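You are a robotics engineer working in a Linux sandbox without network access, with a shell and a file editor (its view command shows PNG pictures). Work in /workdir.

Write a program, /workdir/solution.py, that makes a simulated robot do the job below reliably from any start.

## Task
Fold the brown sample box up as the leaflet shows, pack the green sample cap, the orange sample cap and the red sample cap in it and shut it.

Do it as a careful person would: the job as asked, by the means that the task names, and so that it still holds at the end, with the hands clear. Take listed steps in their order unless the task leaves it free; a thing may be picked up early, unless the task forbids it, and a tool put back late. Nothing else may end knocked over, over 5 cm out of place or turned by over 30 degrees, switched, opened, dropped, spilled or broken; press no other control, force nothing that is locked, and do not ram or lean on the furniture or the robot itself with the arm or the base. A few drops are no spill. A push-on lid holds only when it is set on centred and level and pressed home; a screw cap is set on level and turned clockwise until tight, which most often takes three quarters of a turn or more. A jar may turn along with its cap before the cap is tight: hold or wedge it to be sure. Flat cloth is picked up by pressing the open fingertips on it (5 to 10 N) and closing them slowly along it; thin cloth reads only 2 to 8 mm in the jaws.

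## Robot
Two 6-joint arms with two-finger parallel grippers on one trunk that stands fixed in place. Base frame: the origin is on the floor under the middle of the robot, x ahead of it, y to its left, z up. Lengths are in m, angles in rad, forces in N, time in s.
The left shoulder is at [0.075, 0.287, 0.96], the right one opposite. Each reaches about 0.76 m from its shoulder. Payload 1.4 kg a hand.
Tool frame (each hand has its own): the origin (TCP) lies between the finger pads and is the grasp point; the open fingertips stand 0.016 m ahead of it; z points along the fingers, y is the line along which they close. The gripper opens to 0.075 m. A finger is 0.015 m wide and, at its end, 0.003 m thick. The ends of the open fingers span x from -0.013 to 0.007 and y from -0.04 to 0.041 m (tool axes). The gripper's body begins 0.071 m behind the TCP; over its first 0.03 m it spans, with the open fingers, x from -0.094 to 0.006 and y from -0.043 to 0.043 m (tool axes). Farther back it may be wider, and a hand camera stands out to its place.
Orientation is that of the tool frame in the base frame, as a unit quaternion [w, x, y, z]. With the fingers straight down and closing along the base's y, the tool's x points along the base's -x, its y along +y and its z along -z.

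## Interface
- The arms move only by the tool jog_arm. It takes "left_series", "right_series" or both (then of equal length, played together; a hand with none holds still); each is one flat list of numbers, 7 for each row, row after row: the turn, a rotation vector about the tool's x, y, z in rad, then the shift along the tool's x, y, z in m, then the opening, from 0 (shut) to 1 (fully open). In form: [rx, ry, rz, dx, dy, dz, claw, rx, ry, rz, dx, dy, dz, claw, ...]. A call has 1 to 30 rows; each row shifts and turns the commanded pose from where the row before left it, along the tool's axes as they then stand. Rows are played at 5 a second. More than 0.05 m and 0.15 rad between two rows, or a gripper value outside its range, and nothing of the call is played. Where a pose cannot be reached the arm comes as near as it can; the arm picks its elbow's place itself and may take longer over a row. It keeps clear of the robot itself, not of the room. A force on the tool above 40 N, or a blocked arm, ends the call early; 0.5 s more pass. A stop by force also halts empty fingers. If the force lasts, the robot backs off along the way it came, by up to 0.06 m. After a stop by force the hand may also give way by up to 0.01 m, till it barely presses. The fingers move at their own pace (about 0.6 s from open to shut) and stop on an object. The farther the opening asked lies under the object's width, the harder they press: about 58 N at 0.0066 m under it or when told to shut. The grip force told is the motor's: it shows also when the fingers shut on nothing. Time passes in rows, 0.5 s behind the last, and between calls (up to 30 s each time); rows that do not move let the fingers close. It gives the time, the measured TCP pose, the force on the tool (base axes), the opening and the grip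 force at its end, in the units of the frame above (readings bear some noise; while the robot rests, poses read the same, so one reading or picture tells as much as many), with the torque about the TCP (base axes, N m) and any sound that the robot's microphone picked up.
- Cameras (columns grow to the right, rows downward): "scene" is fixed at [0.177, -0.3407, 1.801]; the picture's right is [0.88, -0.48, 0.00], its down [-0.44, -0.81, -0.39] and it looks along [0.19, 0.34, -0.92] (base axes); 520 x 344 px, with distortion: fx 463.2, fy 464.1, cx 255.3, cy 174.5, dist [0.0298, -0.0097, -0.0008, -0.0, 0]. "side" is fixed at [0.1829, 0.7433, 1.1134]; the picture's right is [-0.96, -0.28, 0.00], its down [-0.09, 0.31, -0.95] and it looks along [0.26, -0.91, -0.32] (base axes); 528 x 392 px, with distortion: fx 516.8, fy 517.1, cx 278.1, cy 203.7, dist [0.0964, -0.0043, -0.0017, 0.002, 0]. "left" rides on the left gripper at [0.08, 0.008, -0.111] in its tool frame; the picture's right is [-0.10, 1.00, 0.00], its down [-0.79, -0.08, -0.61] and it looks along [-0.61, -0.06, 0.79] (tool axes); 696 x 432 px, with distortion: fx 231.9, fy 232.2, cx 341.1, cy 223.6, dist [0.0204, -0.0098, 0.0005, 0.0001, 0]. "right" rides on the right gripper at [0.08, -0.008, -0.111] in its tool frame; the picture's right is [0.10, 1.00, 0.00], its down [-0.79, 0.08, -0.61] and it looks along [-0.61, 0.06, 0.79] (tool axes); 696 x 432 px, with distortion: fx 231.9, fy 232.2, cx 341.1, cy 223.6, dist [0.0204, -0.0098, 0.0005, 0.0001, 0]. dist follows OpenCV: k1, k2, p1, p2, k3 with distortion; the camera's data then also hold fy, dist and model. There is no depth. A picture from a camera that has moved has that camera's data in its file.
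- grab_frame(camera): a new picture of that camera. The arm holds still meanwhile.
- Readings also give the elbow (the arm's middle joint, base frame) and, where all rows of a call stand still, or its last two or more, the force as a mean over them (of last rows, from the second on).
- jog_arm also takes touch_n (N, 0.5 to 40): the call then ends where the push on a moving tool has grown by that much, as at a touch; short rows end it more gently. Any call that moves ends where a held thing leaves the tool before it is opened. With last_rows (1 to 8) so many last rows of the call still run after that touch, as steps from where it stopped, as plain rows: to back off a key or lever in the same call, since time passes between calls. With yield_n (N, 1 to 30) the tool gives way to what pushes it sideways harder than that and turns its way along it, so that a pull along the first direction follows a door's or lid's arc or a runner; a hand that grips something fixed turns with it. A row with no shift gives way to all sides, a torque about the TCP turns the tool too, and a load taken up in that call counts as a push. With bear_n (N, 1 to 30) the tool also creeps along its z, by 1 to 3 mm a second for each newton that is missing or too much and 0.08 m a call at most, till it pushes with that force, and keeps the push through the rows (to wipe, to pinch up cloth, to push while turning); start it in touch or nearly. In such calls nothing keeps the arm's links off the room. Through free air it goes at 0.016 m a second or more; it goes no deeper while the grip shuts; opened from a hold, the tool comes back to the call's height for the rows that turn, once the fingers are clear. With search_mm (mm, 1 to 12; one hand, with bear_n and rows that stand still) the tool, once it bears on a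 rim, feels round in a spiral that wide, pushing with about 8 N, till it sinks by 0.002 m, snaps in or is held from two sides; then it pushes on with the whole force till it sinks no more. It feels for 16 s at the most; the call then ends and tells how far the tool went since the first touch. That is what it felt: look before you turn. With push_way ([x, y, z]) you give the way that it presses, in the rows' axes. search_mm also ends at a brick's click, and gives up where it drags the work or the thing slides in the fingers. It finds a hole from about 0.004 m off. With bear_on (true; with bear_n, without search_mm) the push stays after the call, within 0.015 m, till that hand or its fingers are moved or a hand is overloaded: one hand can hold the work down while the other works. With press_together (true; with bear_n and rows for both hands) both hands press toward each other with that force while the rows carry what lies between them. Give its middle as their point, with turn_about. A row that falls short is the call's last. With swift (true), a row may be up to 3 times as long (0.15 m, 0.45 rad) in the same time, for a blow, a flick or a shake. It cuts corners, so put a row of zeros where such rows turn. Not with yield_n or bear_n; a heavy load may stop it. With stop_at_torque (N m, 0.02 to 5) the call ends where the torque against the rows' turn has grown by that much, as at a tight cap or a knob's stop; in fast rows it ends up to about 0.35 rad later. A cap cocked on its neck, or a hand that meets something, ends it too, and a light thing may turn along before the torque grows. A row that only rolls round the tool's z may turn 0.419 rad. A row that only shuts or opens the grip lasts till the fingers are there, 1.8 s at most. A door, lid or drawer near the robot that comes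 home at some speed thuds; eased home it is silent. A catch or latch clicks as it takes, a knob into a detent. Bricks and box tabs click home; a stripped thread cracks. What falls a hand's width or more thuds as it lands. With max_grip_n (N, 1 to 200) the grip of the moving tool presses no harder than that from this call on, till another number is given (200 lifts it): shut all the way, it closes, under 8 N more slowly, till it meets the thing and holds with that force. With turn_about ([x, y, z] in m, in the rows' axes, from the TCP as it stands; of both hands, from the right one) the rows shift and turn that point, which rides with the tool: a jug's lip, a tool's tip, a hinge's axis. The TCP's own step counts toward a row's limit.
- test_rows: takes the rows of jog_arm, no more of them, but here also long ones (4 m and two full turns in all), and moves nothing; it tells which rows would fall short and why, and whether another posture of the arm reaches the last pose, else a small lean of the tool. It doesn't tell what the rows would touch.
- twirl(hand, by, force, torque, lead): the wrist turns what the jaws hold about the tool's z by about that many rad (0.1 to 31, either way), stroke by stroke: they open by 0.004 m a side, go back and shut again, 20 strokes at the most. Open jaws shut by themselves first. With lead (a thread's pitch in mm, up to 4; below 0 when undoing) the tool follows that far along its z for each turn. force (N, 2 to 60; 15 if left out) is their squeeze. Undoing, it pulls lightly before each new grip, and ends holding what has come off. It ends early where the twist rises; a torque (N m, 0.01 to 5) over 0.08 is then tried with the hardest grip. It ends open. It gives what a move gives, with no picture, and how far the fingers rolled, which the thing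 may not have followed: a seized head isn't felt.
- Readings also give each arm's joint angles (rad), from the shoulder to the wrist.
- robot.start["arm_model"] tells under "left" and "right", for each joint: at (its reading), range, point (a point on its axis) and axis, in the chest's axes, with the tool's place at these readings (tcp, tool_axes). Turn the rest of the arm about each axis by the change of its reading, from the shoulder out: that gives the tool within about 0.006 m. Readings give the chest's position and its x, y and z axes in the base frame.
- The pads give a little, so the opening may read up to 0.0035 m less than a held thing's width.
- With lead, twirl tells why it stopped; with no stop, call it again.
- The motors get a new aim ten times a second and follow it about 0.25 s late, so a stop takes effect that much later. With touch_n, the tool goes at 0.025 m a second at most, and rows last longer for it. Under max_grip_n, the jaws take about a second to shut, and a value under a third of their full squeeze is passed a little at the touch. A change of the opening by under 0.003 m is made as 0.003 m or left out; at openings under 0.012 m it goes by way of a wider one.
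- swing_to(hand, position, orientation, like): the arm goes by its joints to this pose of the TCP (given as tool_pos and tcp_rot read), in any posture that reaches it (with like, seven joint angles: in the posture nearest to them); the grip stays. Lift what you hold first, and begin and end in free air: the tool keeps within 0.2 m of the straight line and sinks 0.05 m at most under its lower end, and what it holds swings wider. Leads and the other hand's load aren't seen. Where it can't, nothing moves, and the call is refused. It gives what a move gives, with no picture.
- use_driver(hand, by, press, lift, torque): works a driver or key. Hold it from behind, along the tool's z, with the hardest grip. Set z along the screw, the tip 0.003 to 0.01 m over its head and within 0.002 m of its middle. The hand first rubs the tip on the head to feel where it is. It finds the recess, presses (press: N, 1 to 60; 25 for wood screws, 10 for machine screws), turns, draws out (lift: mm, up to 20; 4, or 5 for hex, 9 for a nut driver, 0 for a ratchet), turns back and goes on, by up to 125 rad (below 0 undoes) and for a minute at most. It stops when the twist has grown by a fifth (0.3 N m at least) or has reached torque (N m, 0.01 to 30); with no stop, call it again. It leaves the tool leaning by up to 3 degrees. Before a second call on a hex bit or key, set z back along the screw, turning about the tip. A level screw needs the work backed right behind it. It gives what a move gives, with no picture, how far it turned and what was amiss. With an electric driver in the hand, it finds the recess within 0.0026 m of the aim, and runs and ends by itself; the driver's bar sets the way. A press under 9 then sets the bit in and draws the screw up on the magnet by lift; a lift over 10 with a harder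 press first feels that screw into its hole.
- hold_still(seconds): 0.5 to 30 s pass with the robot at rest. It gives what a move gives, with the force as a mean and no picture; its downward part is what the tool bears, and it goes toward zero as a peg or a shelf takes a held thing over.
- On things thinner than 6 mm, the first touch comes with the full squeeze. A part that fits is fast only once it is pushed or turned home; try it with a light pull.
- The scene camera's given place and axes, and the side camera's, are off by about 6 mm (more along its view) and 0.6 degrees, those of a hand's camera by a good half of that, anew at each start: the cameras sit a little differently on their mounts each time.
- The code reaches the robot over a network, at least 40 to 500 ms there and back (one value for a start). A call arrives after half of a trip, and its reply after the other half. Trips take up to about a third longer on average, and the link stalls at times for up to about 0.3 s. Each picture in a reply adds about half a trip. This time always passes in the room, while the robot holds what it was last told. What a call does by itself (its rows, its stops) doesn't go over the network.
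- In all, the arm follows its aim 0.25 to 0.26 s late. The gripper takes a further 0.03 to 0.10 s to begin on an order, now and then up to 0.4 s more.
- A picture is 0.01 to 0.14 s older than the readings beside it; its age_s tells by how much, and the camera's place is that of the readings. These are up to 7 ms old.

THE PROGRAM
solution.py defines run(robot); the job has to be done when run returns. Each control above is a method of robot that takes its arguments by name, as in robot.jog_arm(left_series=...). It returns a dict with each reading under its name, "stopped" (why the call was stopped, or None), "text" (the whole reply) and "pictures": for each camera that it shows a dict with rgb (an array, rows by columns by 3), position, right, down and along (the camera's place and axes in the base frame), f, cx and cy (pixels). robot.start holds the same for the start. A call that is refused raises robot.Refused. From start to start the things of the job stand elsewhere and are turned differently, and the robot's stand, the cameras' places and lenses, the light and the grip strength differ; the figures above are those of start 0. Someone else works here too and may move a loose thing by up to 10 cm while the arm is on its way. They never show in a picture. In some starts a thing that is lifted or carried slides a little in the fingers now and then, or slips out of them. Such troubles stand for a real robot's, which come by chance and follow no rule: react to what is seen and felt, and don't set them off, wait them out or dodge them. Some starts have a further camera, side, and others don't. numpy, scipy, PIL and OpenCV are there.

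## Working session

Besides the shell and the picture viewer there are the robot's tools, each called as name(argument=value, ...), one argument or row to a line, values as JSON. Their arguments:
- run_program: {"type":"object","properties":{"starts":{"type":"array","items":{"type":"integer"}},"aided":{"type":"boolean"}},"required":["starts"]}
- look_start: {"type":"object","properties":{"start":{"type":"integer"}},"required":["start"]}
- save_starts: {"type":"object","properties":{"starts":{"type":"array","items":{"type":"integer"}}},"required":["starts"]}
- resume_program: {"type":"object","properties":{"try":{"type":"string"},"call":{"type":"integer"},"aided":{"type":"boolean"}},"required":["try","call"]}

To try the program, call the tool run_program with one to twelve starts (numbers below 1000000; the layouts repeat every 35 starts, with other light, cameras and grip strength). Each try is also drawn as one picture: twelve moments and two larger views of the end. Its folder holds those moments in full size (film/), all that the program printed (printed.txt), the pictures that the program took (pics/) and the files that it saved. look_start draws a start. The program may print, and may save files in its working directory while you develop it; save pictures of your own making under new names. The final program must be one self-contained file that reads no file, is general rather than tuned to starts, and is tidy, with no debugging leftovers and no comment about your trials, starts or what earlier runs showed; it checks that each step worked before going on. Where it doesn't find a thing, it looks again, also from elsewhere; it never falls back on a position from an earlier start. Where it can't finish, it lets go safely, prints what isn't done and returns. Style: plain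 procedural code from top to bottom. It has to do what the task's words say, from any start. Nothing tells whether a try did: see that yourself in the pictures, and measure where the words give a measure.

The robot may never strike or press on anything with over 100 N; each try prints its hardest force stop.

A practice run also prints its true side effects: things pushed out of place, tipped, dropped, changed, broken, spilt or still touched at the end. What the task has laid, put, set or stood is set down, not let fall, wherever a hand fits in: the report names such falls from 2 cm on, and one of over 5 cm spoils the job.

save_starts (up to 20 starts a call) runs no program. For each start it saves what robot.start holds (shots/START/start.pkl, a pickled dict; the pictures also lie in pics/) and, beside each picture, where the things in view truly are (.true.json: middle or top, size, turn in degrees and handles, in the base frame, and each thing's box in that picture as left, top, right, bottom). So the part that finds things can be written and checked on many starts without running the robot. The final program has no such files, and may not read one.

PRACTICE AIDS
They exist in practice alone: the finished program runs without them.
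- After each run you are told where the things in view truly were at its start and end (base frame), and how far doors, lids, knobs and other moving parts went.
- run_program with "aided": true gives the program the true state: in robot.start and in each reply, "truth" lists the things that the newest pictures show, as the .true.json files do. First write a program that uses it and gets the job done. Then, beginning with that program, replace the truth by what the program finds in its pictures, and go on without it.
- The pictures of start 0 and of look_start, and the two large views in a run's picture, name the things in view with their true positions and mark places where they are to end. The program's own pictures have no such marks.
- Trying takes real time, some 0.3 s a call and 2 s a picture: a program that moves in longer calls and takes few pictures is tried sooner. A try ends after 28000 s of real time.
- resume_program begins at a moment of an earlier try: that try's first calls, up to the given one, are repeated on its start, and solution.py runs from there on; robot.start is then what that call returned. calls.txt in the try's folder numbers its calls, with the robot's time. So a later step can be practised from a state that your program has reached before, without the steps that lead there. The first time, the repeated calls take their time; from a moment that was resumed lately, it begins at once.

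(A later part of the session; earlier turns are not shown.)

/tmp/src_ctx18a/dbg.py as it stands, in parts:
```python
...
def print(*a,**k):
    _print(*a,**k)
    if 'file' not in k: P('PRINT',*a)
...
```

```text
truly, parts that move: brown sample box left side turns from 90 (shut) to 0 (open) degrees: 0 at the start, -0.1 to 149.2 on the way, 90.1 at the end; brown sample box left back ear turns from 90 (shut) to 0 (open) degrees: 0 at the start, -33 to 145.2 on the way, 89.3 at the end; brown sample box left front ear turns from 90 (shut) to 0 (open) degrees: 0 at the start, -32.3 to 147.5 on the way, 89.5 at the end; brown sample box right side turns from 90 (shut) to 0 (open) degrees: 0 at the start, 0 to 148.9 on the way, 89.8 at the end; brown sample box right back ear turns from 90 (shut) to 0 (open) degrees: 0 at the start, -31.7 to 145.8 on the way, 89.3 at the end; brown sample box front wall turns from 90 (shut) to 0 (open) degrees: -0 at the start, -0.2 to 90.7 on the way, 89.3 at the end; brown sample box back wall turns from 90 (shut) to 0 (open) degrees: -0 at the start, -0.5 to 90.7 on the way, 87.1 at the end; brown sample box wall top turns from 90 (shut) to 0 (open) degrees: -0 at the start, -0.1 to 98.6 on the way, 91.7 at the end
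green cap: the left hand isn't holding the cap, or holds card with it
The box is folded, packed and shut.

start 541109: the program ran to its end; ended at 1253 s after 658 calls; force stops 0; side effects: none; picture: runs/083_start541109/film.png
truly, at the start (base frame, m): brown sample box middle [0.405, -0.002, 0.741], turned -35.0 degrees; sample cap middle [0.306, 0.235, 0.753], turned 75.0 degrees; brown sample box inside top [0.406, -0.001, 0.743], turned -35.0 degrees; sample cap middle [0.273, -0.202, 0.753], turned -84.0 degrees; sample cap middle [0.461, -0.264, 0.753], turned 117.0 degrees; brown sample box left side middle [0.304, 0.067, 0.741], turned to 0.0 degrees (shut 90.0, open 0.0); brown sample box left back ear middle [0.354, 0.138, 0.741], turned to 0.0 degrees (shut 90.0, open 0.0); brown sample box inner wall middle [0.328, -0.113, 0.741], turned to 0.0 degrees (shut 90.0, open 0.0); brown sample box wall top middle [0.342, -0.093, 0.741], turned to -0.0 degrees (shut 90.0, open 0.0); brown sample box left front ear middle [0.254, -0.006, 0.741], turned to -0.0 degrees (shut 90.0, open 0.0); brown sample box left lid wing middle [0.41, 0.203, 0.741], turned to 0.0 degrees (shut 90.0, open 0.0); brown sample box right front ear middle [0.455, -0.144, 0.741], turned to -0.0 degrees (shut 90.0, open 0.0); brown sample box front wall middle [0.355, -0.074, 0.741], turned to -0.0 degrees (shut 90.0, open 0.0); brown sample box back wall middle [0.454, 0.07, 0.741], turned to -0.0 degrees (shut 90.0, open 0.0); brown sample box lid middle [0.501, 0.137, 0.741], turned to -0.0 degrees (shut 90.0, open 0.0); brown sample box right side middle [0.505, -0.072, 0.741], turned to 0.0 degrees (shut 90.0, open 0.0)
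truly, at the end (base frame, m): brown sample box middle [0.361, -0.011, 0.741], turned 8.0 degrees; sample cap middle [0.303, -0.029, 0.756], turned 84.0 degrees; brown sample box inside top [0.361, -0.009, 0.743], turned 8.0 degrees; sample cap middle [0.357, 0.015, 0.756], turned -107.0 degrees; sample cap middle [0.418, -0.012, 0.756], turned 153.0 degrees; brown sample box left front ear middle [0.296, -0.085, 0.762], turned to 89.5 degrees (shut 90.0, open 0.0); brown sample box back wall middle [0.351, 0.056, 0.762], turned to 87.1 degrees (shut 90.0, open 0.0); brown sample box left back ear middle [0.275, 0.04, 0.762], turned to 89.3 degrees (shut 90.0, open 0.0); brown sample box wall top middle [0.371, -0.074, 0.782], turned to 93.8 degrees (shut 90.0, open 0.0); brown sample box front wall middle [0.371, -0.077, 0.762], turned to 89.3 degrees (shut 90.0, open 0.0); brown sample box right back ear middle [0.429, 0.063, 0.762], turned to 89.3 degrees (shut 90.0, open 0.0); brown sample box inner wall middle [0.37, -0.07, 0.762], turned to 85.2 degrees (shut 90.0, open 0.0); brown sample box lid flap middle [0.369, -0.066, 0.76], turned to 83.4 degrees (shut 90.0, open 0.0); brown sample box lid middle [0.36, -0.004, 0.779], turned to 96.0 degrees (shut 90.0, open 0.0); brown sample box left side middle [0.261, -0.026, 0.762], turned to 90.2 degrees (shut 90.0, open 0.0); brown sample box left lid wing middle [0.264, -0.02, 0.764], turned to 89.2 degrees (shut 90.0, open 0.0)
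truly, parts that move: brown sample box left side turns from 90 (shut) to 0 (open) degrees: 0 at the start, -0.1 to 148.4 on the way, 90.2 at the end; brown sample box left back ear turns from 90 (shut) to 0 (open) degrees: 0 at the start, -29.2 to 145.7 on the way, 89.3 at the end; brown sample box inner wall turns from 90 (shut) to 0 (open) degrees: 0 at the start, -1.8 to 102.4 on the way, 85.2 at the end; brown sample box wall top turns from 90 (shut) to 0 (open) degrees: -0 at the start, -0.1 to 98.6 on the way, 93.8 at the end; brown sample box left front ear turns from 90 (shut) to 0 (open) degrees: -0 at the start, -28.5 to 146.5 on the way, 89.5 at the end; brown sample box left lid wing turns from 90 (shut) to 0 (open) degrees: 0 at the start, -0.1 to 151.3 on the way, 89.2 at the end; brown sample box right front ear turns from 90 (shut) to 0 (open) degrees: -0 at the start, -32.9 to 145 on the way, 89.5 at the end; brown sample box front wall turns from 90 (shut) to 0 (open) degrees: -0 at the start, -0.2 to 90.6 on the way, 89.3 at the end
The box is folded, packed and shut.

start 570920: the program ran to its end; ended at 1274 s after 680 calls; force stops 0; side effects: none; picture: runs/083_start570920/film.png
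truly, at the start (base frame, m): brown sample box middle [0.378, 0.014, 0.741], turned -88.0 degrees; sample cap middle [0.31, 0.229, 0.753], turned -104.0 degrees; brown sample box inside top [0.38, 0.014, 0.743], turned -88.0 degrees; sample cap middle [0.351, -0.22, 0.753], turned 77.0 degrees; sample cap middle [0.515, -0.219, 0.753], turned 14.0 degrees; brown sample box left side middle [0.374, 0.136, 0.741], turned to 0.0 degrees (shut 90.0, open 0.0); brown sample box left front ear middle [0.285, 0.133, 0.741], turned to 0.0 degrees (shut 90.0, open 0.0); brown sample box left back ear middle [0.46, 0.139, 0.741], turned to 0.0 degrees (shut 90.0, open 0.0); brown sample box right front ear middle [0.294, -0.111, 0.741], turned to 0.0 degrees (shut 90.0, open 0.0); brown sample box right side middle [0.383, -0.108, 0.741], turned to 0.0 degrees (shut 90.0, open 0.0); brown sample box front wall middle [0.291, 0.011, 0.741], turned to -0.0 degrees (shut 90.0, open 0.0); brown sample box back wall middle [0.465, 0.017, 0.741], turned to -0.0 degrees (shut 90.0, open 0.0); brown sample box wall top middle [0.267, 0.01, 0.741], turned to -0.0 degrees (shut 90.0, open 0.0); brown sample box left lid wing middle [0.546, 0.133, 0.741], turned to 0.0 degrees (shut 90.0, open 0.0); brown sample box inner wall middle [0.244, 0.009, 0.741], turned to 0.0 degrees (shut 90.0, open 0.0); brown sample box right back ear middle [0.469, -0.104, 0.741], turned to 0.0 degrees (shut 90.0, open 0.0)
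truly, at the end (base frame, m): brown sample box middle [0.354, -0.048, 0.741], turned 8.0 degrees; sample cap middle [0.296, -0.066, 0.756], turned -139.0 degrees; brown sample box inside top [0.354, -0.047, 0.743], turned 8.0 degrees; sample cap middle [0.346, -0.025, 0.756], turned 59.0 degrees; sample cap middle [0.416, -0.05, 0.756], turned 29.0 degrees; brown sample box left front ear middle [0.288, -0.122, 0.762], turned to 89.5 degrees (shut 90.0, open 0.0); brown sample box wall top middle [0.363, -0.111, 0.782], turned to 93.6 degrees (shut 90.0, open 0.0); brown sample box front wall middle [0.364, -0.115, 0.762], turned to 89.3 degrees (shut 90.0, open 0.0); brown sample box inner wall middle [0.363, -0.107, 0.762], turned to 85.4 degrees (shut 90.0, open 0.0); brown sample box lid flap middle [0.362, -0.103, 0.76], turned to 83.4 degrees (shut 90.0, open 0.0); brown sample box left side middle [0.254, -0.062, 0.762], turned to 90.2 degrees (shut 90.0, open 0.0); brown sample box left lid wing middle [0.257, -0.057, 0.764], turned to 88.6 degrees (shut 90.0, open 0.0); brown sample box back wall middle [0.345, 0.019, 0.762], turned to 87.1 degrees (shut 90.0, open 0.0); brown sample box left back ear middle [0.268, 0.004, 0.762], turned to 89.3 degrees (shut 90.0, open 0.0); brown sample box right front ear middle [0.438, -0.101, 0.762], turned to 89.5 degrees (shut 90.0, open 0.0); brown sample box lid middle [0.353, -0.041, 0.779], turned to 96.0 degrees (shut 90.0, open 0.0)
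truly, parts that move: brown sample box left side turns from 90 (shut) to 0 (open) degrees: 0 at the start, -0.1 to 148.8 on the way, 90.2 at the end; brown sample box left front ear turns from 90 (shut) to 0 (open) degrees: 0 at the start, -30.6 to 146.7 on the way, 89.5 at the end; brown sample box left back ear turns from 90 (shut) to 0 (open) degrees: 0 at the start, -31.3 to 145.3 on the way, 89.3 at the end; brown sample box right front ear turns from 90 (shut) to 0 (open) degrees: 0 at the start, -28.2 to 145.8 on the way, 89.5 at the end; brown sample box right side turns from 90 (shut) to 0 (open) degrees: 0 at the start, 0 to 148.3 on the way, 89.8 at the end; brown sample box front wall turns from 90 (shut) to 0 (open) degrees: -0 at the start, -0.3 to 90.6 on the way, 89.3 at the end; brown sample box back wall turns from 90 (shut) to 0 (open) degrees: -0 at the start, -0.3 to 90.7 on the way, 87.1 at the end; brown sample box wall top turns from 90 (shut) to 0 (open) degrees: -0 at the start, -0.2 to 98.5 on the way, 93.6 at the end
red cap: it isn't where it was
The box is folded, packed and shut.

start 214573: the program ran to its end; ended at 1382 s after 654 calls; force stops 0; side effects: none; picture: runs/083_start214573/film.png
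truly, at the start (base frame, m): brown sample box middle [0.467, 0.089, 0.741], turned -89.0 degrees; sample cap middle [0.458, 0.321, 0.753], turned -122.0 degrees; brown sample box inside top [0.469, 0.089, 0.743], turned -89.0 degrees; sample cap middle [0.48, -0.107, 0.753], turned -94.0 degrees; sample cap middle [0.341, -0.212, 0.753], turned -84.0 degrees; brown sample box right front ear middle [0.38, -0.034, 0.741], turned to 0.0 degrees (shut 90.0, open 0.0); brown sample box inner wall middle [0.333, 0.087, 0.741], turned to 0.0 degrees (shut 90.0, open 0.0); brown sample box right side middle [0.469, -0.033, 0.741], turned to 0.0 degrees (shut 90.0, open 0.0); brown sample box left front ear middle [0.377, 0.21, 0.741], turned to 0.0 degrees (shut 90.0, open 0.0); brown sample box wall top middle [0.356, 0.087, 0.741], turned to -0.0 degrees (shut 90.0, open 0.0); brown sample box front wall middle [0.38, 0.088, 0.741], turned to -0.0 degrees (shut 90.0, open 0.0); brown sample box left side middle [0.466, 0.211, 0.741], turned to 0.0 degrees (shut 90.0, open 0.0); brown sample box right back ear middle [0.555, -0.032, 0.741], turned to 0.0 degrees (shut 90.0, open 0.0); brown sample box left back ear middle [0.552, 0.212, 0.741], turned to 0.0 degrees (shut 90.0, open 0.0); brown sample box back wall middle [0.555, 0.09, 0.741], turned to -0.0 degrees (shut 90.0, open 0.0); brown sample box right lid wing middle [0.641, -0.021, 0.741], turned to 0.0 degrees (shut 90.0, open 0.0)
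truly, at the end (base frame, m): brown sample box middle [0.373, 0.002, 0.741], turned 9.0 degrees; sample cap middle [0.317, -0.018, 0.756], turned -118.0 degrees; brown sample box inside top [0.373, 0.003, 0.743], turned 9.0 degrees; sample cap middle [0.367, 0.025, 0.756], turned -89.0 degrees; sample cap middle [0.434, -0.002, 0.756], turned -92.0 degrees; brown sample box left back ear middle [0.286, 0.052, 0.762], turned to 89.3 degrees (shut 90.0, open 0.0); brown sample box back wall middle [0.363, 0.068, 0.762], turned to 87.1 degrees (shut 90.0, open 0.0); brown sample box left front ear middle [0.308, -0.073, 0.762], turned to 89.5 degrees (shut 90.0, open 0.0); brown sample box wall top middle [0.383, -0.061, 0.783], turned to 90.1 degrees (shut 90.0, open 0.0); brown sample box front wall middle [0.383, -0.065, 0.762], turned to 89.3 degrees (shut 90.0, open 0.0); brown sample box right back ear middle [0.441, 0.076, 0.762], turned to 89.3 degrees (shut 90.0, open 0.0); brown sample box inner wall middle [0.382, -0.058, 0.762], turned to 88.9 degrees (shut 90.0, open 0.0); brown sample box lid flap middle [0.382, -0.053, 0.76], turned to 83.5 degrees (shut 90.0, open 0.0); brown sample box lid middle [0.372, 0.009, 0.779], turned to 95.9 degrees (shut 90.0, open 0.0); brown sample box left lid wing middle [0.276, -0.008, 0.764], turned to 89.5 degrees (shut 90.0, open 0.0); brown sample box left side middle [0.273, -0.014, 0.762], turned to 89.7 degrees (shut 90.0, open 0.0)
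truly, parts that move: brown sample box right front ear turns from 90 (shut) to 0 (open) degrees: 0 at the start, -30.5 to 145.4 on the way, 89.5 at the end; brown sample box inner wall turns from 90 (shut) to 0 (open) degrees: 0 at the start, -1.9 to 110.9 on the way, 88.9 at the end; brown sample box right side turns from 90 (shut) to 0 (open) degrees: 0 at the start, -0.1 to 148.8 on the way, 89.7 at the end; brown sample box left front ear turns from 90 (shut) to 0 (open) degrees: 0 at the start, -28.1 to 146.5 on the way, 89.5 at the end; brown sample box wall top turns from 90 (shut) to 0 (open) degrees: -0 at the start, -0.1 to 98.6 on the way, 90.1 at the end; brown sample box front wall turns from 90 (shut) to 0 (open) degrees: -0 at the start, -0.1 to 90.7 on the way, 89.3 at the end; brown sample box left side turns from 90 (shut) to 0 (open) degrees: 0 at the start, -0.1 to 148.2 on the way, 89.7 at the end; brown sample box right back ear turns from 90 (shut) to 0 (open) degrees: 0 at the start, -31.1 to 144.3 on the way, 89.3 at the end
orange cap: it isn't where it was
The box is folded, packed and shut.

start 163526: the program ran to its end; ended at 1362 s after 642 calls; force stops 1, the hardest at 40 N; side effects: none; picture: runs/083_start163526/film.png
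truly, at the start (base frame, m): brown sample box middle [0.374, 0.055, 0.741], turned -131.0 degrees; sample cap middle [0.328, 0.314, 0.753], turned -73.0 degrees; brown sample box inside top [0.376, 0.054, 0.743], turned -131.0 degrees; sample cap middle [0.286, -0.224, 0.753], turned 81.0 degrees; sample cap middle [0.381, -0.226, 0.753], turned 127.0 degrees; brown sample box front wall middle [0.309, 0.112, 0.741], turned to -0.0 degrees (shut 90.0, open 0.0); brown sample box wall top middle [0.291, 0.128, 0.741], turned to -0.0 degrees (shut 90.0, open 0.0); brown sample box inner wall middle [0.273, 0.143, 0.741], turned to 0.0 degrees (shut 90.0, open 0.0); brown sample box right back ear middle [0.36, -0.094, 0.741], turned to 0.0 degrees (shut 90.0, open 0.0); brown sample box right side middle [0.294, -0.037, 0.741], turned to 0.0 degrees (shut 90.0, open 0.0); brown sample box left front ear middle [0.387, 0.205, 0.741], turned to -0.0 degrees (shut 90.0, open 0.0); brown sample box right lid wing middle [0.43, -0.143, 0.741], turned to 0.0 degrees (shut 90.0, open 0.0); brown sample box right front ear middle [0.227, 0.021, 0.741], turned to -0.0 degrees (shut 90.0, open 0.0); brown sample box left side middle [0.455, 0.147, 0.741], turned to 0.0 degrees (shut 90.0, open 0.0); brown sample box back wall middle [0.44, -0.003, 0.741], turned to -0.0 degrees (shut 90.0, open 0.0); brown sample box lid middle [0.502, -0.056, 0.741], turned to -0.0 degrees (shut 90.0, open 0.0)
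truly, at the end (base frame, m): brown sample box middle [0.364, -0.042, 0.741], turned 9.0 degrees; sample cap middle [0.308, -0.061, 0.756], turned -121.0 degrees; brown sample box inside top [0.364, -0.04, 0.743], turned 9.0 degrees; sample cap middle [0.355, -0.02, 0.756], turned 75.0 degrees; sample cap middle [0.421, -0.043, 0.756], turned 136.0 degrees; brown sample box left front ear middle [0.299, -0.116, 0.762], turned to 89.5 degrees (shut 90.0, open 0.0); brown sample box wall top middle [0.374, -0.104, 0.783], turned to 89.8 degrees (shut 90.0, open 0.0); brown sample box front wall middle [0.374, -0.108, 0.762], turned to 89.3 degrees (shut 90.0, open 0.0); brown sample box inner wall middle [0.373, -0.101, 0.762], turned to 89.2 degrees (shut 90.0, open 0.0); brown sample box lid flap middle [0.372, -0.096, 0.76], turned to 83.5 degrees (shut 90.0, open 0.0); brown sample box left side middle [0.264, -0.057, 0.762], turned to 90.3 degrees (shut 90.0, open 0.0); brown sample box back wall middle [0.353, 0.025, 0.762], turned to 87.1 degrees (shut 90.0, open 0.0); brown sample box left lid wing middle [0.267, -0.051, 0.764], turned to 88.9 degrees (shut 90.0, open 0.0); brown sample box left back ear middle [0.277, 0.009, 0.762], turned to 89.3 degrees (shut 90.0, open 0.0); brown sample box right front ear middle [0.448, -0.093, 0.762], turned to 89.5 degrees (shut 90.0, open 0.0); brown sample box lid middle [0.363, -0.035, 0.779], turned to 95.9 degrees (shut 90.0, open 0.0)
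truly, parts that move: brown sample box front wall turns from 90 (shut) to 0 (open) degrees: -0 at the start, -0.1 to 90.8 on the way, 89.3 at the end; brown sample box wall top turns from 90 (shut) to 0 (open) degrees: -0 at the start, -0 to 98.6 on the way, 89.8 at the end; brown sample box inner wall turns from 90 (shut) to 0 (open) degrees: 0 at the start, -2.1 to 109.7 on the way, 89.2 at the end; brown sample box right back ear turns from 90 (shut) to 0 (open) degrees: 0 at the start, -27.8 to 145.8 on the way, 89.3 at the end; brown sample box right side turns from 90 (shut) to 0 (open) degrees: 0 at the start, 0 to 147.7 on the way, 89.8 at the end; brown sample box left front ear turns from 90 (shut) to 0 (open) degrees: -0 at the start, -27.9 to 147.1 on the way, 89.5 at the end; brown sample box right lid wing turns from 90 (shut) to 0 (open) degrees: 0 at the start, -0.1 to 151.7 on the way, 89.3 at the end; brown sample box right front ear turns from 90 (shut) to 0 (open) degrees: -0 at the start, -27.8 to 146.2 on the way, 89.5 at the end
lift the right side: a move was cut short (stopped in row 8 (left hand): the force on the tool passed its limit at 40 N (the readings are from after the stop); the commanded pose is now the measured one)
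The box is folded, packed and shut.

start 817211: the program ran to its end; ended at 1224 s after 668 calls; force stops 0; side effects: none; picture: runs/083_start817211/film.png
truly, at the start (base frame, m): brown sample box middle [0.487, -0.001, 0.741], turned -58.0 degrees; sample cap middle [0.406, 0.225, 0.753], turned -6.0 degrees; brown sample box inside top [0.488, -0.001, 0.743], turned -58.0 degrees; sample cap middle [0.508, -0.26, 0.753], turned 133.0 degrees; sample cap middle [0.407, -0.248, 0.753], turned -71.0 degrees; brown sample box right front ear middle [0.475, -0.152, 0.741], turned to 0.0 degrees (shut 90.0, open 0.0); brown sample box inner wall middle [0.372, -0.072, 0.741], turned to 0.0 degrees (shut 90.0, open 0.0); brown sample box left front ear middle [0.347, 0.056, 0.741], turned to 0.0 degrees (shut 90.0, open 0.0); brown sample box wall top middle [0.392, -0.06, 0.741], turned to -0.0 degrees (shut 90.0, open 0.0); brown sample box front wall middle [0.412, -0.047, 0.741], turned to -0.0 degrees (shut 90.0, open 0.0); brown sample box left side middle [0.423, 0.103, 0.741], turned to 0.0 degrees (shut 90.0, open 0.0); brown sample box right side middle [0.551, -0.106, 0.741], turned to 0.0 degrees (shut 90.0, open 0.0); brown sample box left back ear middle [0.497, 0.148, 0.741], turned to 0.0 degrees (shut 90.0, open 0.0); brown sample box right back ear middle [0.624, -0.06, 0.741], turned to 0.0 degrees (shut 90.0, open 0.0); brown sample box back wall middle [0.561, 0.044, 0.741], turned to -0.0 degrees (shut 90.0, open 0.0); brown sample box left lid wing middle [0.574, 0.184, 0.741], turned to 0.0 degrees (shut 90.0, open 0.0)
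truly, at the end (base frame, m): brown sample box middle [0.418, -0.044, 0.741], turned 12.0 degrees; sample cap middle [0.36, -0.066, 0.756], turned -1.0 degrees; brown sample box inside top [0.417, -0.042, 0.743], turned 12.0 degrees; sample cap middle [0.41, -0.021, 0.756], turned 143.0 degrees; sample cap middle [0.474, -0.045, 0.756], turned -61.0 degrees; brown sample box left front ear middle [0.356, -0.121, 0.762], turned to 89.5 degrees (shut 90.0, open 0.0); brown sample box wall top middle [0.43, -0.106, 0.783], turned to 88.2 degrees (shut 90.0, open 0.0); brown sample box front wall middle [0.431, -0.109, 0.762], turned to 89.3 degrees (shut 90.0, open 0.0); brown sample box left side middle [0.318, -0.064, 0.762], turned to 89.9 degrees (shut 90.0, open 0.0); brown sample box inner wall middle [0.43, -0.102, 0.763], turned to 90.8 degrees (shut 90.0, open 0.0); brown sample box lid flap middle [0.429, -0.098, 0.76], turned to 83.5 degrees (shut 90.0, open 0.0); brown sample box left lid wing middle [0.321, -0.058, 0.764], turned to 89.3 degrees (shut 90.0, open 0.0); brown sample box left back ear middle [0.328, 0.003, 0.762], turned to 89.3 degrees (shut 90.0, open 0.0); brown sample box back wall middle [0.404, 0.023, 0.762], turned to 87.1 degrees (shut 90.0, open 0.0); brown sample box lid middle [0.416, -0.037, 0.779], turned to 95.9 degrees (shut 90.0, open 0.0); brown sample box right front ear middle [0.505, -0.09, 0.762], turned to 89.5 degrees (shut 90.0, open 0.0)
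truly, parts that move: brown sample box right front ear turns from 90 (shut) to 0 (open) degrees: 0 at the start, -29.7 to 145.7 on the way, 89.5 at the end; brown sample box inner wall turns from 90 (shut) to 0 (open) degrees: 0 at the start, -2 to 111 on the way, 90.8 at the end; brown sample box left front ear turns from 90 (shut) to 0 (open) degrees: 0 at the start, -29.5 to 146.7 on the way, 89.5 at the end; brown sample box wall top turns from 90 (shut) to 0 (open) degrees: -0 at the start, -0.1 to 98.6 on the way, 88.2 at the end; brown sample box front wall turns from 90 (shut) to 0 (open) degrees: -0 at the start, -0.1 to 90.7 on the way, 89.3 at the end; brown sample box left side turns from 90 (shut) to 0 (open) degrees: 0 at the start, -0.1 to 148.6 on the way, 89.9 at the end; brown sample box right side turns from 90 (shut) to 0 (open) degrees: 0 at the start, -0.1 to 148.6 on the way, 89.8 at the end; brown sample box left back ear turns from 90 (shut) to 0 (open) degrees: 0 at the start, -30.2 to 144.4 on the way, 89.3 at the end
green cap: the left hand isn't holding the cap, or holds card with it
The box is folded, packed and shut.

start 234716: the program ran to its end; ended at 1191 s after 618 calls; force stops 0; side effects: none; picture: runs/083_start234716/film.png
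truly, at the start (base frame, m): brown sample box middle [0.374, 0.055, 0.741], turned -131.0 degrees; sample cap middle [0.328, 0.314, 0.753], turned -73.0 degrees; brown sample box inside top [0.376, 0.054, 0.743], turned -131.0 degrees; sample cap middle [0.286, -0.224, 0.753], turned 81.0 degrees; sample cap middle [0.381, -0.226, 0.753], turned 127.0 degrees; brown sample box front wall middle [0.309, 0.112, 0.741], turned to -0.0 degrees (shut 90.0, open 0.0); brown sample box wall top middle [0.291, 0.128, 0.741], turned to -0.0 degrees (shut 90.0, open 0.0); brown sample box right back ear middle [0.36, -0.094, 0.741], turned to 0.0 degrees (shut 90.0, open 0.0); brown sample box inner wall middle [0.273, 0.143, 0.741], turned to 0.0 degrees (shut 90.0, open 0.0); brown sample box right side middle [0.294, -0.037, 0.741], turned to 0.0 degrees (shut 90.0, open 0.0); brown sample box right lid wing middle [0.43, -0.143, 0.741], turned to 0.0 degrees (shut 90.0, open 0.0); brown sample box left front ear middle [0.387, 0.205, 0.741], turned to -0.0 degrees (shut 90.0, open 0.0); brown sample box right front ear middle [0.227, 0.021, 0.741], turned to -0.0 degrees (shut 90.0, open 0.0); brown sample box left side middle [0.455, 0.147, 0.741], turned to 0.0 degrees (shut 90.0, open 0.0); brown sample box back wall middle [0.44, -0.003, 0.741], turned to -0.0 degrees (shut 90.0, open 0.0); brown sample box lid middle [0.502, -0.056, 0.741], turned to -0.0 degrees (shut 90.0, open 0.0)
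truly, at the end (base frame, m): brown sample box middle [0.371, -0.037, 0.741], turned 9.0 degrees; sample cap middle [0.316, -0.06, 0.756], turned -123.0 degrees; brown sample box inside top [0.371, -0.036, 0.743], turned 9.0 degrees; sample cap middle [0.37, -0.013, 0.756], turned 75.0 degrees; sample cap middle [0.426, -0.041, 0.756], turned 137.0 degrees; brown sample box left front ear middle [0.306, -0.112, 0.762], turned to 89.5 degrees (shut 90.0, open 0.0); brown sample box wall top middle [0.381, -0.1, 0.783], turned to 87.8 degrees (shut 90.0, open 0.0); brown sample box front wall middle [0.382, -0.103, 0.762], turned to 89.3 degrees (shut 90.0, open 0.0); brown sample box inner wall middle [0.381, -0.096, 0.763], turned to 91.2 degrees (shut 90.0, open 0.0); brown sample box lid flap middle [0.38, -0.092, 0.76], turned to 83.5 degrees (shut 90.0, open 0.0); brown sample box left side middle [0.271, -0.054, 0.762], turned to 89.8 degrees (shut 90.0, open 0.0); brown sample box left lid wing middle [0.274, -0.048, 0.764], turned to 88.8 degrees (shut 90.0, open 0.0); brown sample box back wall middle [0.36, 0.029, 0.762], turned to 87.1 degrees (shut 90.0, open 0.0); brown sample box left back ear middle [0.283, 0.013, 0.762], turned to 89.3 degrees (shut 90.0, open 0.0); brown sample box right front ear middle [0.456, -0.088, 0.762], turned to 89.5 degrees (shut 90.0, open 0.0); brown sample box lid middle [0.37, -0.03, 0.779], turned to 96.0 degrees (shut 90.0, open 0.0)
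truly, parts that move: brown sample box front wall turns from 90 (shut) to 0 (open) degrees: -0 at the start, -0.1 to 90.7 on the way, 89.3 at the end; brown sample box wall top turns from 90 (shut) to 0 (open) degrees: -0 at the start, -0 to 98.4 on the way, 87.8 at the end; brown sample box right back ear turns from 90 (shut) to 0 (open) degrees: 0 at the start, -27.8 to 146.6 on the way, 89.3 at the end; brown sample box inner wall turns from 90 (shut) to 0 (open) degrees: 0 at the start, -1.8 to 109.4 on the way, 91.2 at the end; brown sample box right side turns from 90 (shut) to 0 (open) degrees: 0 at the start, 0 to 147.9 on the way, 89.8 at the end; brown sample box right lid wing turns from 90 (shut) to 0 (open) degrees: 0 at the start, -0.1 to 152.1 on the way, 89.2 at the end; brown sample box left front ear turns from 90 (shut) to 0 (open) degrees: -0 at the start, -27.2 to 145.1 on the way, 89.5 at the end; brown sample box right front ear turns from 90 (shut) to 0 (open) degrees: -0 at the start, -27.8 to 146.4 on the way, 89.5 at the end
The box is folded, packed and shut.

start 163654: the program ran to its end; ended at 1295 s after 635 calls; force stops 0; side effects: none; picture: runs/083_start163654/film.png
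truly, at the start (base frame, m): brown sample box middle [0.469, -0.087, 0.741], turned -51.0 degrees; sample cap middle [0.485, 0.221, 0.753], turned 63.0 degrees; brown sample box inside top [0.47, -0.086, 0.743], turned -51.0 degrees; sample cap middle [0.321, -0.296, 0.753], turned 168.0 degrees; sample cap middle [0.43, -0.386, 0.753], turned 135.0 degrees; brown sample box left side middle [0.392, 0.008, 0.741], turned to 0.0 degrees (shut 90.0, open 0.0); brown sample box left front ear middle [0.323, -0.048, 0.741], turned to 0.0 degrees (shut 90.0, open 0.0); brown sample box left back ear middle [0.46, 0.062, 0.741], turned to 0.0 degrees (shut 90.0, open 0.0); brown sample box inner wall middle [0.364, -0.171, 0.741], turned to 0.0 degrees (shut 90.0, open 0.0); brown sample box wall top middle [0.382, -0.157, 0.741], turned to -0.0 degrees (shut 90.0, open 0.0); brown sample box front wall middle [0.401, -0.142, 0.741], turned to -0.0 degrees (shut 90.0, open 0.0); brown sample box left lid wing middle [0.532, 0.108, 0.741], turned to 0.0 degrees (shut 90.0, open 0.0); brown sample box right front ear middle [0.476, -0.238, 0.741], turned to 0.0 degrees (shut 90.0, open 0.0); brown sample box back wall middle [0.537, -0.032, 0.741], turned to -0.0 degrees (shut 90.0, open 0.0); brown sample box lid middle [0.601, 0.019, 0.741], turned to -0.0 degrees (shut 90.0, open 0.0); brown sample box right side middle [0.545, -0.182, 0.741], turned to 0.0 degrees (shut 90.0, open 0.0)
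truly, at the end (base frame, m): brown sample box middle [0.38, -0.059, 0.741], turned 6.0 degrees; sample cap middle [0.321, -0.077, 0.756], turned 39.0 degrees; brown sample box inside top [0.379, -0.057, 0.743], turned 6.0 degrees; sample cap middle [0.373, -0.037, 0.756], turned 144.0 degrees; sample cap middle [0.438, -0.062, 0.756], turned 141.0 degrees; brown sample box left front ear middle [0.311, -0.13, 0.762], turned to 89.5 degrees (shut 90.0, open 0.0); brown sample box wall top middle [0.386, -0.122, 0.783], turned to 90.6 degrees (shut 90.0, open 0.0); brown sample box front wall middle [0.387, -0.125, 0.762], turned to 89.3 degrees (shut 90.0, open 0.0); brown sample box inner wall middle [0.386, -0.118, 0.762], turned to 88.4 degrees (shut 90.0, open 0.0); brown sample box lid flap middle [0.385, -0.113, 0.76], turned to 83.4 degrees (shut 90.0, open 0.0); brown sample box left side middle [0.279, -0.069, 0.762], turned to 89.8 degrees (shut 90.0, open 0.0); brown sample box left lid wing middle [0.282, -0.063, 0.764], turned to 88.9 degrees (shut 90.0, open 0.0); brown sample box right front ear middle [0.462, -0.114, 0.762], turned to 89.5 degrees (shut 90.0, open 0.0); brown sample box lid middle [0.379, -0.052, 0.779], turned to 96.0 degrees (shut 90.0, open 0.0); brown sample box left back ear middle [0.295, -0.004, 0.762], turned to 89.3 degrees (shut 90.0, open 0.0); brown sample box back wall middle [0.372, 0.009, 0.762], turned to 87.1 degrees (shut 90.0, open 0.0)
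truly, parts that move: brown sample box left side turns from 90 (shut) to 0 (open) degrees: 0 at the start, 0 to 148.7 on the way, 89.8 at the end; brown sample box left front ear turns from 90 (shut) to 0 (open) degrees: 0 at the start, -30 to 146.2 on the way, 89.5 at the end; brown sample box left back ear turns from 90 (shut) to 0 (open) degrees: 0 at the start, -30.7 to 144.3 on the way, 89.3 at the end; brown sample box inner wall turns from 90 (shut) to 0 (open) degrees: 0 at the start, -1.5 to 100.5 on the way, 88.4 at the end; brown sample box wall top turns from 90 (shut) to 0 (open) degrees: -0 at the start, -0.1 to 98.5 on the way, 90.6 at the end; brown sample box front wall turns from 90 (shut) to 0 (open) degrees: -0 at the start, -0.4 to 90.7 on the way, 89.3 at the end; brown sample box left lid wing turns from 90 (shut) to 0 (open) degrees: 0 at the start, -0.1 to 150.6 on the way, 88.9 at the end; brown sample box right front ear turns from 90 (shut) to 0 (open) degrees: 0 at the start, -28.6 to 147 on the way, 89.5 at the end
green cap: it isn't where it was
The box is folded, packed and shut.

start 814469: the program ran to its end; ended at 1194 s after 633 calls; force stops 0; side effects: none; picture: runs/083_start814469/film.png
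truly, at the start (base frame, m): brown sample box middle [0.318, 0.105, 0.741], turned -101.0 degrees; sample cap middle [0.433, 0.3, 0.753], turned 170.0 degrees; brown sample box inside top [0.32, 0.104, 0.743], turned -101.0 degrees; sample cap middle [0.285, -0.11, 0.753], turned -147.0 degrees; sample cap middle [0.388, -0.142, 0.753], turned -147.0 degrees; brown sample box left side middle [0.341, 0.225, 0.741], turned to 0.0 degrees (shut 90.0, open 0.0); brown sample box left front ear middle [0.253, 0.241, 0.741], turned to 0.0 degrees (shut 90.0, open 0.0); brown sample box left back ear middle [0.426, 0.209, 0.741], turned to 0.0 degrees (shut 90.0, open 0.0); brown sample box front wall middle [0.232, 0.121, 0.741], turned to -0.0 degrees (shut 90.0, open 0.0); brown sample box back wall middle [0.404, 0.089, 0.741], turned to -0.0 degrees (shut 90.0, open 0.0); brown sample box wall top middle [0.209, 0.125, 0.741], turned to -0.0 degrees (shut 90.0, open 0.0); brown sample box inner wall middle [0.186, 0.129, 0.741], turned to -0.0 degrees (shut 90.0, open 0.0); brown sample box left lid wing middle [0.508, 0.184, 0.741], turned to 0.0 degrees (shut 90.0, open 0.0); brown sample box lid middle [0.485, 0.074, 0.741], turned to -0.0 degrees (shut 90.0, open 0.0); brown sample box right side middle [0.296, -0.015, 0.741], turned to 0.0 degrees (shut 90.0, open 0.0); brown sample box right front ear middle [0.209, 0.001, 0.741], turned to -0.0 degrees (shut 90.0, open 0.0)
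truly, at the end (base frame, m): brown sample box middle [0.368, -0.049, 0.741], turned 7.0 degrees; sample cap middle [0.306, -0.07, 0.756], turned 179.0 degrees; brown sample box inside top [0.368, -0.048, 0.743], turned 7.0 degrees; sample cap middle [0.367, -0.024, 0.756], turned -171.0 degrees; sample cap middle [0.426, -0.057, 0.756], turned -139.0 degrees; brown sample box left front ear middle [0.301, -0.122, 0.762], turned to 89.5 degrees (shut 90.0, open 0.0); brown sample box wall top middle [0.376, -0.113, 0.783], turned to 90.5 degrees (shut 90.0, open 0.0); brown sample box front wall middle [0.376, -0.116, 0.762], turned to 89.3 degrees (shut 90.0, open 0.0); brown sample box inner wall middle [0.376, -0.109, 0.762], turned to 88.5 degrees (shut 90.0, open 0.0); brown sample box lid flap middle [0.375, -0.104, 0.76], turned to 83.5 degrees (shut 90.0, open 0.0); brown sample box left side middle [0.267, -0.062, 0.762], turned to 89.8 degrees (shut 90.0, open 0.0); brown sample box left lid wing middle [0.271, -0.056, 0.764], turned to 89.6 degrees (shut 90.0, open 0.0); brown sample box back wall middle [0.36, 0.018, 0.762], turned to 87.1 degrees (shut 90.0, open 0.0); brown sample box left back ear middle [0.283, 0.004, 0.762], turned to 89.3 degrees (shut 90.0, open 0.0); brown sample box right front ear middle [0.451, -0.103, 0.762], turned to 89.5 degrees (shut 90.0, open 0.0); brown sample box lid middle [0.367, -0.042, 0.779], turned to 95.9 degrees (shut 90.0, open 0.0)
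truly, parts that move: brown sample box left side turns from 90 (shut) to 0 (open) degrees: 0 at the start, 0 to 148.8 on the way, 89.8 at the end; brown sample box left front ear turns from 90 (shut) to 0 (open) degrees: 0 at the start, -30.4 to 145.3 on the way, 89.5 at the end; brown sample box left back ear turns from 90 (shut) to 0 (open) degrees: 0 at the start, -31.1 to 146.1 on the way, 89.3 at the end; brown sample box front wall turns from 90 (shut) to 0 (open) degrees: -0 at the start, -0.1 to 90.7 on the way, 89.3 at the end; brown sample box back wall turns from 90 (shut) to 0 (open) degrees: -0 at the start, -0.7 to 90.7 on the way, 87.1 at the end; brown sample box wall top turns from 90 (shut) to 0 (open) degrees: -0 at the start, -0.1 to 98.6 on the way, 90.5 at the end; brown sample box inner wall turns from 90 (shut) to 0 (open) degrees: -0 at the start, -2 to 100.9 on the way, 88.5 at the end; brown sample box left lid wing turns from 90 (shut) to 0 (open) degrees: 0 at the start, -0.8 to 151.9 on the way, 89.6 at the end
orange cap: it isn't where it was
The box is folded, packed and shut.

start 544301: the program ran to its end; ended at 1372 s after 682 calls; force stops 0; side effects: none; picture: runs/083_start544301/film.png
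truly, at the start (base frame, m): brown sample box middle [0.333, 0.033, 0.741], turned -74.0 degrees; sample cap middle [0.317, 0.256, 0.753], turned -152.0 degrees; brown sample box inside top [0.335, 0.033, 0.743], turned -74.0 degrees; sample cap middle [0.251, -0.234, 0.753], turned 56.0 degrees; sample cap middle [0.422, -0.25, 0.753], turned 58.0 degrees; brown sample box right front ear middle [0.282, -0.109, 0.741], turned to 0.0 degrees (shut 90.0, open 0.0); brown sample box left side middle [0.299, 0.15, 0.741], turned to 0.0 degrees (shut 90.0, open 0.0); brown sample box right side middle [0.367, -0.085, 0.741], turned to 0.0 degrees (shut 90.0, open 0.0); brown sample box left front ear middle [0.213, 0.125, 0.741], turned to 0.0 degrees (shut 90.0, open 0.0); brown sample box front wall middle [0.249, 0.008, 0.741], turned to -0.0 degrees (shut 90.0, open 0.0); brown sample box left back ear middle [0.382, 0.174, 0.741], turned to 0.0 degrees (shut 90.0, open 0.0); brown sample box back wall middle [0.417, 0.057, 0.741], turned to -0.0 degrees (shut 90.0, open 0.0); brown sample box wall top middle [0.226, 0.001, 0.741], turned to -0.0 degrees (shut 90.0, open 0.0); brown sample box inner wall middle [0.204, -0.005, 0.741], turned to 0.0 degrees (shut 90.0, open 0.0); brown sample box right back ear middle [0.45, -0.06, 0.741], turned to 0.0 degrees (shut 90.0, open 0.0); brown sample box left lid wing middle [0.466, 0.189, 0.741], turned to 0.0 degrees (shut 90.0, open 0.0)
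truly, at the end (base frame, m): brown sample box middle [0.354, -0.117, 0.741], turned 9.0 degrees; sample cap middle [0.296, -0.137, 0.756], turned -174.0 degrees; brown sample box inside top [0.353, -0.115, 0.743], turned 9.0 degrees; sample cap middle [0.35, -0.09, 0.756], turned 34.0 degrees; sample cap middle [0.413, -0.117, 0.756], turned 87.0 degrees; brown sample box left front ear middle [0.289, -0.191, 0.762], turned to 89.5 degrees (shut 90.0, open 0.0); brown sample box wall top middle [0.364, -0.18, 0.782], turned to 93.6 degrees (shut 90.0, open 0.0); brown sample box front wall middle [0.364, -0.183, 0.762], turned to 89.3 degrees (shut 90.0, open 0.0); brown sample box inner wall middle [0.363, -0.176, 0.762], turned to 85.4 degrees (shut 90.0, open 0.0); brown sample box lid flap middle [0.362, -0.171, 0.76], turned to 83.4 degrees (shut 90.0, open 0.0); brown sample box left side middle [0.253, -0.133, 0.762], turned to 90.3 degrees (shut 90.0, open 0.0); brown sample box left lid wing middle [0.257, -0.127, 0.764], turned to 88.6 degrees (shut 90.0, open 0.0); brown sample box lid middle [0.352, -0.11, 0.779], turned to 96.0 degrees (shut 90.0, open 0.0); brown sample box right front ear middle [0.438, -0.167, 0.762], turned to 89.5 degrees (shut 90.0, open 0.0); brown sample box left back ear middle [0.266, -0.066, 0.762], turned to 89.3 degrees (shut 90.0, open 0.0); brown sample box back wall middle [0.343, -0.05, 0.762], turned to 87.1 degrees (shut 90.0, open 0.0)
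truly, parts that move: brown sample box right front ear turns from 90 (shut) to 0 (open) degrees: 0 at the start, -32.4 to 146.1 on the way, 89.5 at the end; brown sample box left side turns from 90 (shut) to 0 (open) degrees: 0 at the start, 0 to 149.4 on the way, 90.3 at the end; brown sample box right side turns from 90 (shut) to 0 (open) degrees: 0 at the start, -0.1 to 149.2 on the way, 89.8 at the end; brown sample box left front ear turns from 90 (shut) to 0 (open) degrees: 0 at the start, -33.3 to 146.1 on the way, 89.5 at the end; brown sample box front wall turns from 90 (shut) to 0 (open) degrees: -0 at the start, -0.3 to 90.7 on the way, 89.3 at the end; brown sample box left back ear turns from 90 (shut) to 0 (open) degrees: 0 at the start, -33.9 to 145.2 on the way, 89.3 at the end; brown sample box back wall turns from 90 (shut) to 0 (open) degrees: -0 at the start, -0.3 to 90.7 on the way, 87.1 at the end; brown sample box wall top turns from 90 (shut) to 0 (open) degrees: -0 at the start, -0.1 to 98.6 on the way, 93.6 at the end
red cap: the right hand isn't holding the cap, or holds card with it
The box is folded, packed and shut.
```

```bash
cd /workdir; ls runs/083_start174641 runs/083_start174641/film; python3 -c "
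from PIL import Image
print(Image.open('runs/083_start174641/film.png').size)"
```

```text
runs/083_start174641:
calls.txt
film
film.png
pics
printed.txt
solution.py

runs/083_start174641/film:
00_0s.png
01_47s.png
02_84s.png
03_141s.png
04_222s.png
05_345s.png
06_478s.png
07_663s.png
08_818s.png
09_1010s.png
10_1182s.png
11_1440s.png
(1280, 1000)
```

View /workdir/runs/083_start163526/film.png

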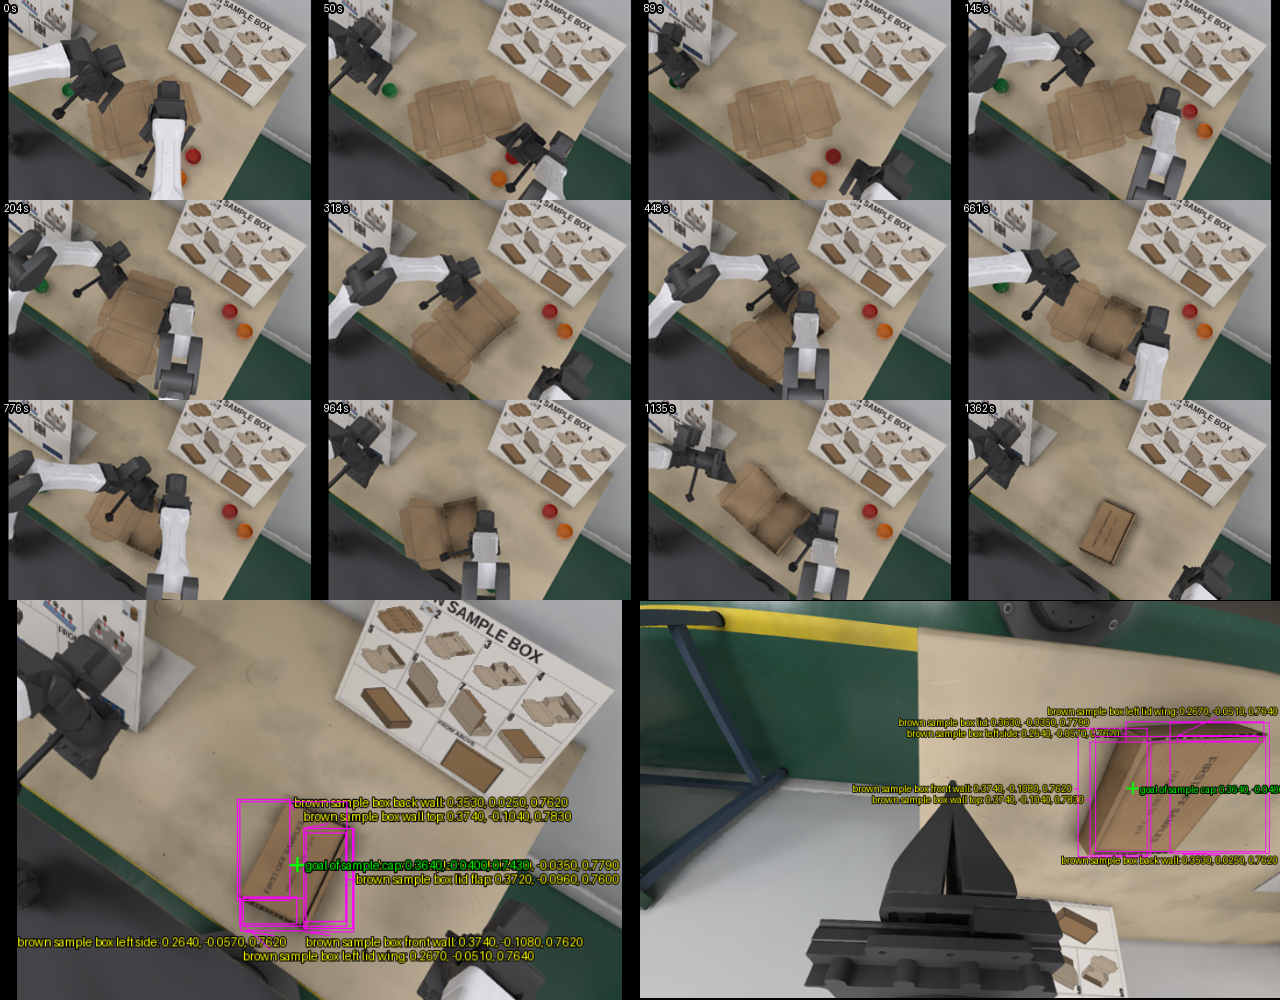

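```bash
cd /workdir; python3 - <<'E'
from PIL import Image, ImageDraw
import glob
fs=sorted(glob.glob('runs/083_*/film/11_*.png'))
W,H=400,265
M=Image.new('RGB',(W*4,H*3))
for i,f in enumerate(fs):
    im=Image.open(f).convert('RGB').resize((W,H)); ImageDraw.Draw(im).text((4,4),f.split('/')[1],fill=(255,255,0)); M.paste(im,(i%4*W,i//4*H))
M.save('v/ends083.png')
E
grep -n "force\|stop" runs/083_start163526/calls.txt | head; head -5 runs/083_start163526/calls.txt | cut -c1-200
```

```text
1 2.7 s jog_arm
2 3.0 s grab_frame
3 3.4 s grab_frame
4 3.8 s grab_frame
5 7.5 s jog_arm
```

View /workdir/v/ends083.png

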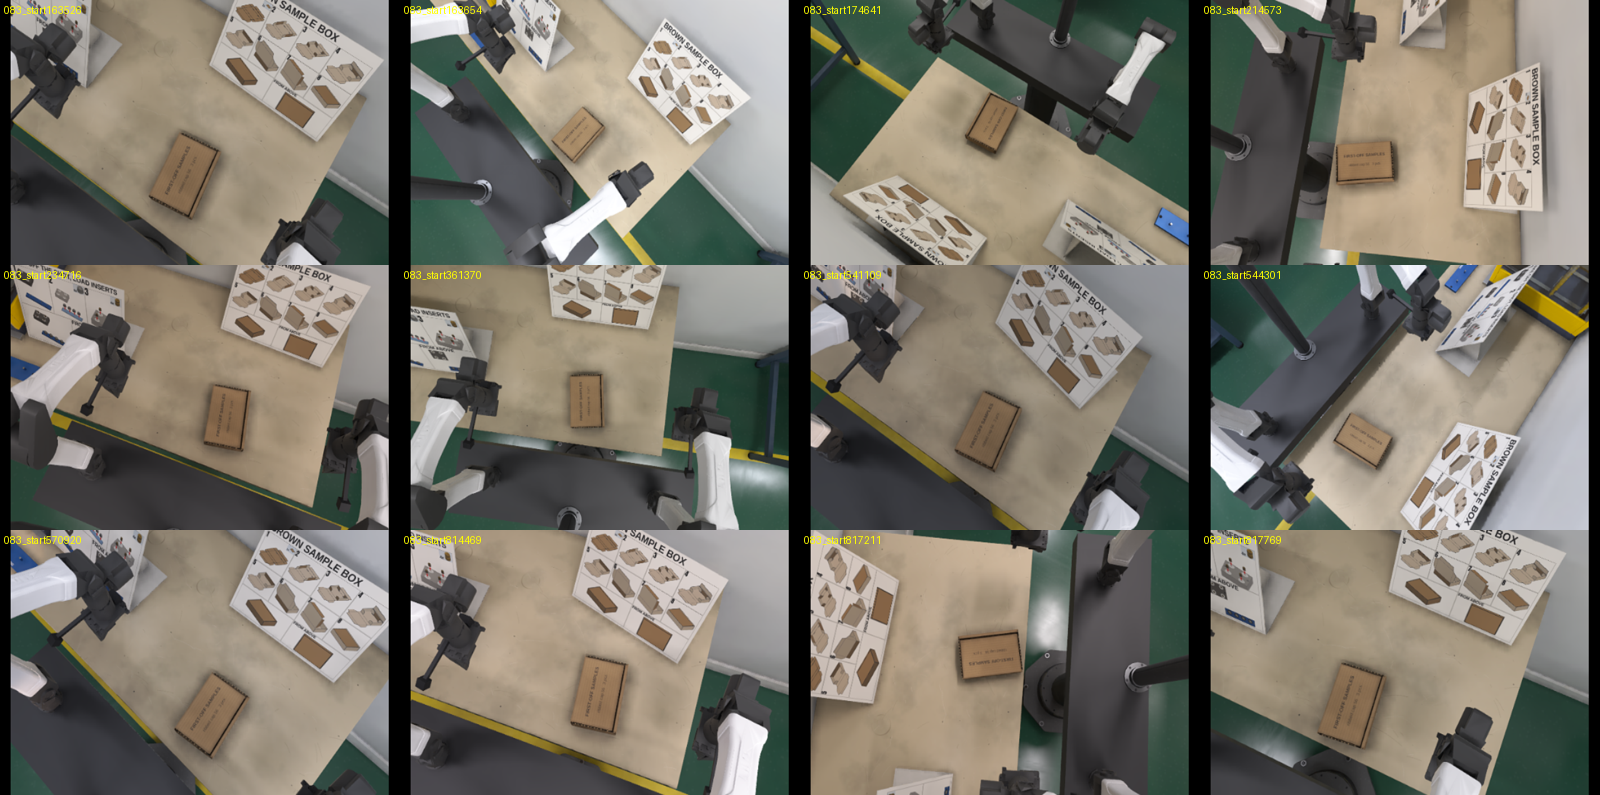

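```bash
cd /workdir
python3 -c "
import random
random.seed(77)
L=[1,3,5,7,8,10,12,13,14,15,17,20,21,24,28,32,34]
print([random.randrange(100,28000)*35+l for l in L])"; cmp solution.py /tmp/final_b.py && echo same
```

```text
[919976, 293338, 377270, 229782, 279308, 224990, 946867, 135463, 338744, 549690, 643352, 704640, 276241, 170334, 641053, 726807, 761739]
same
```

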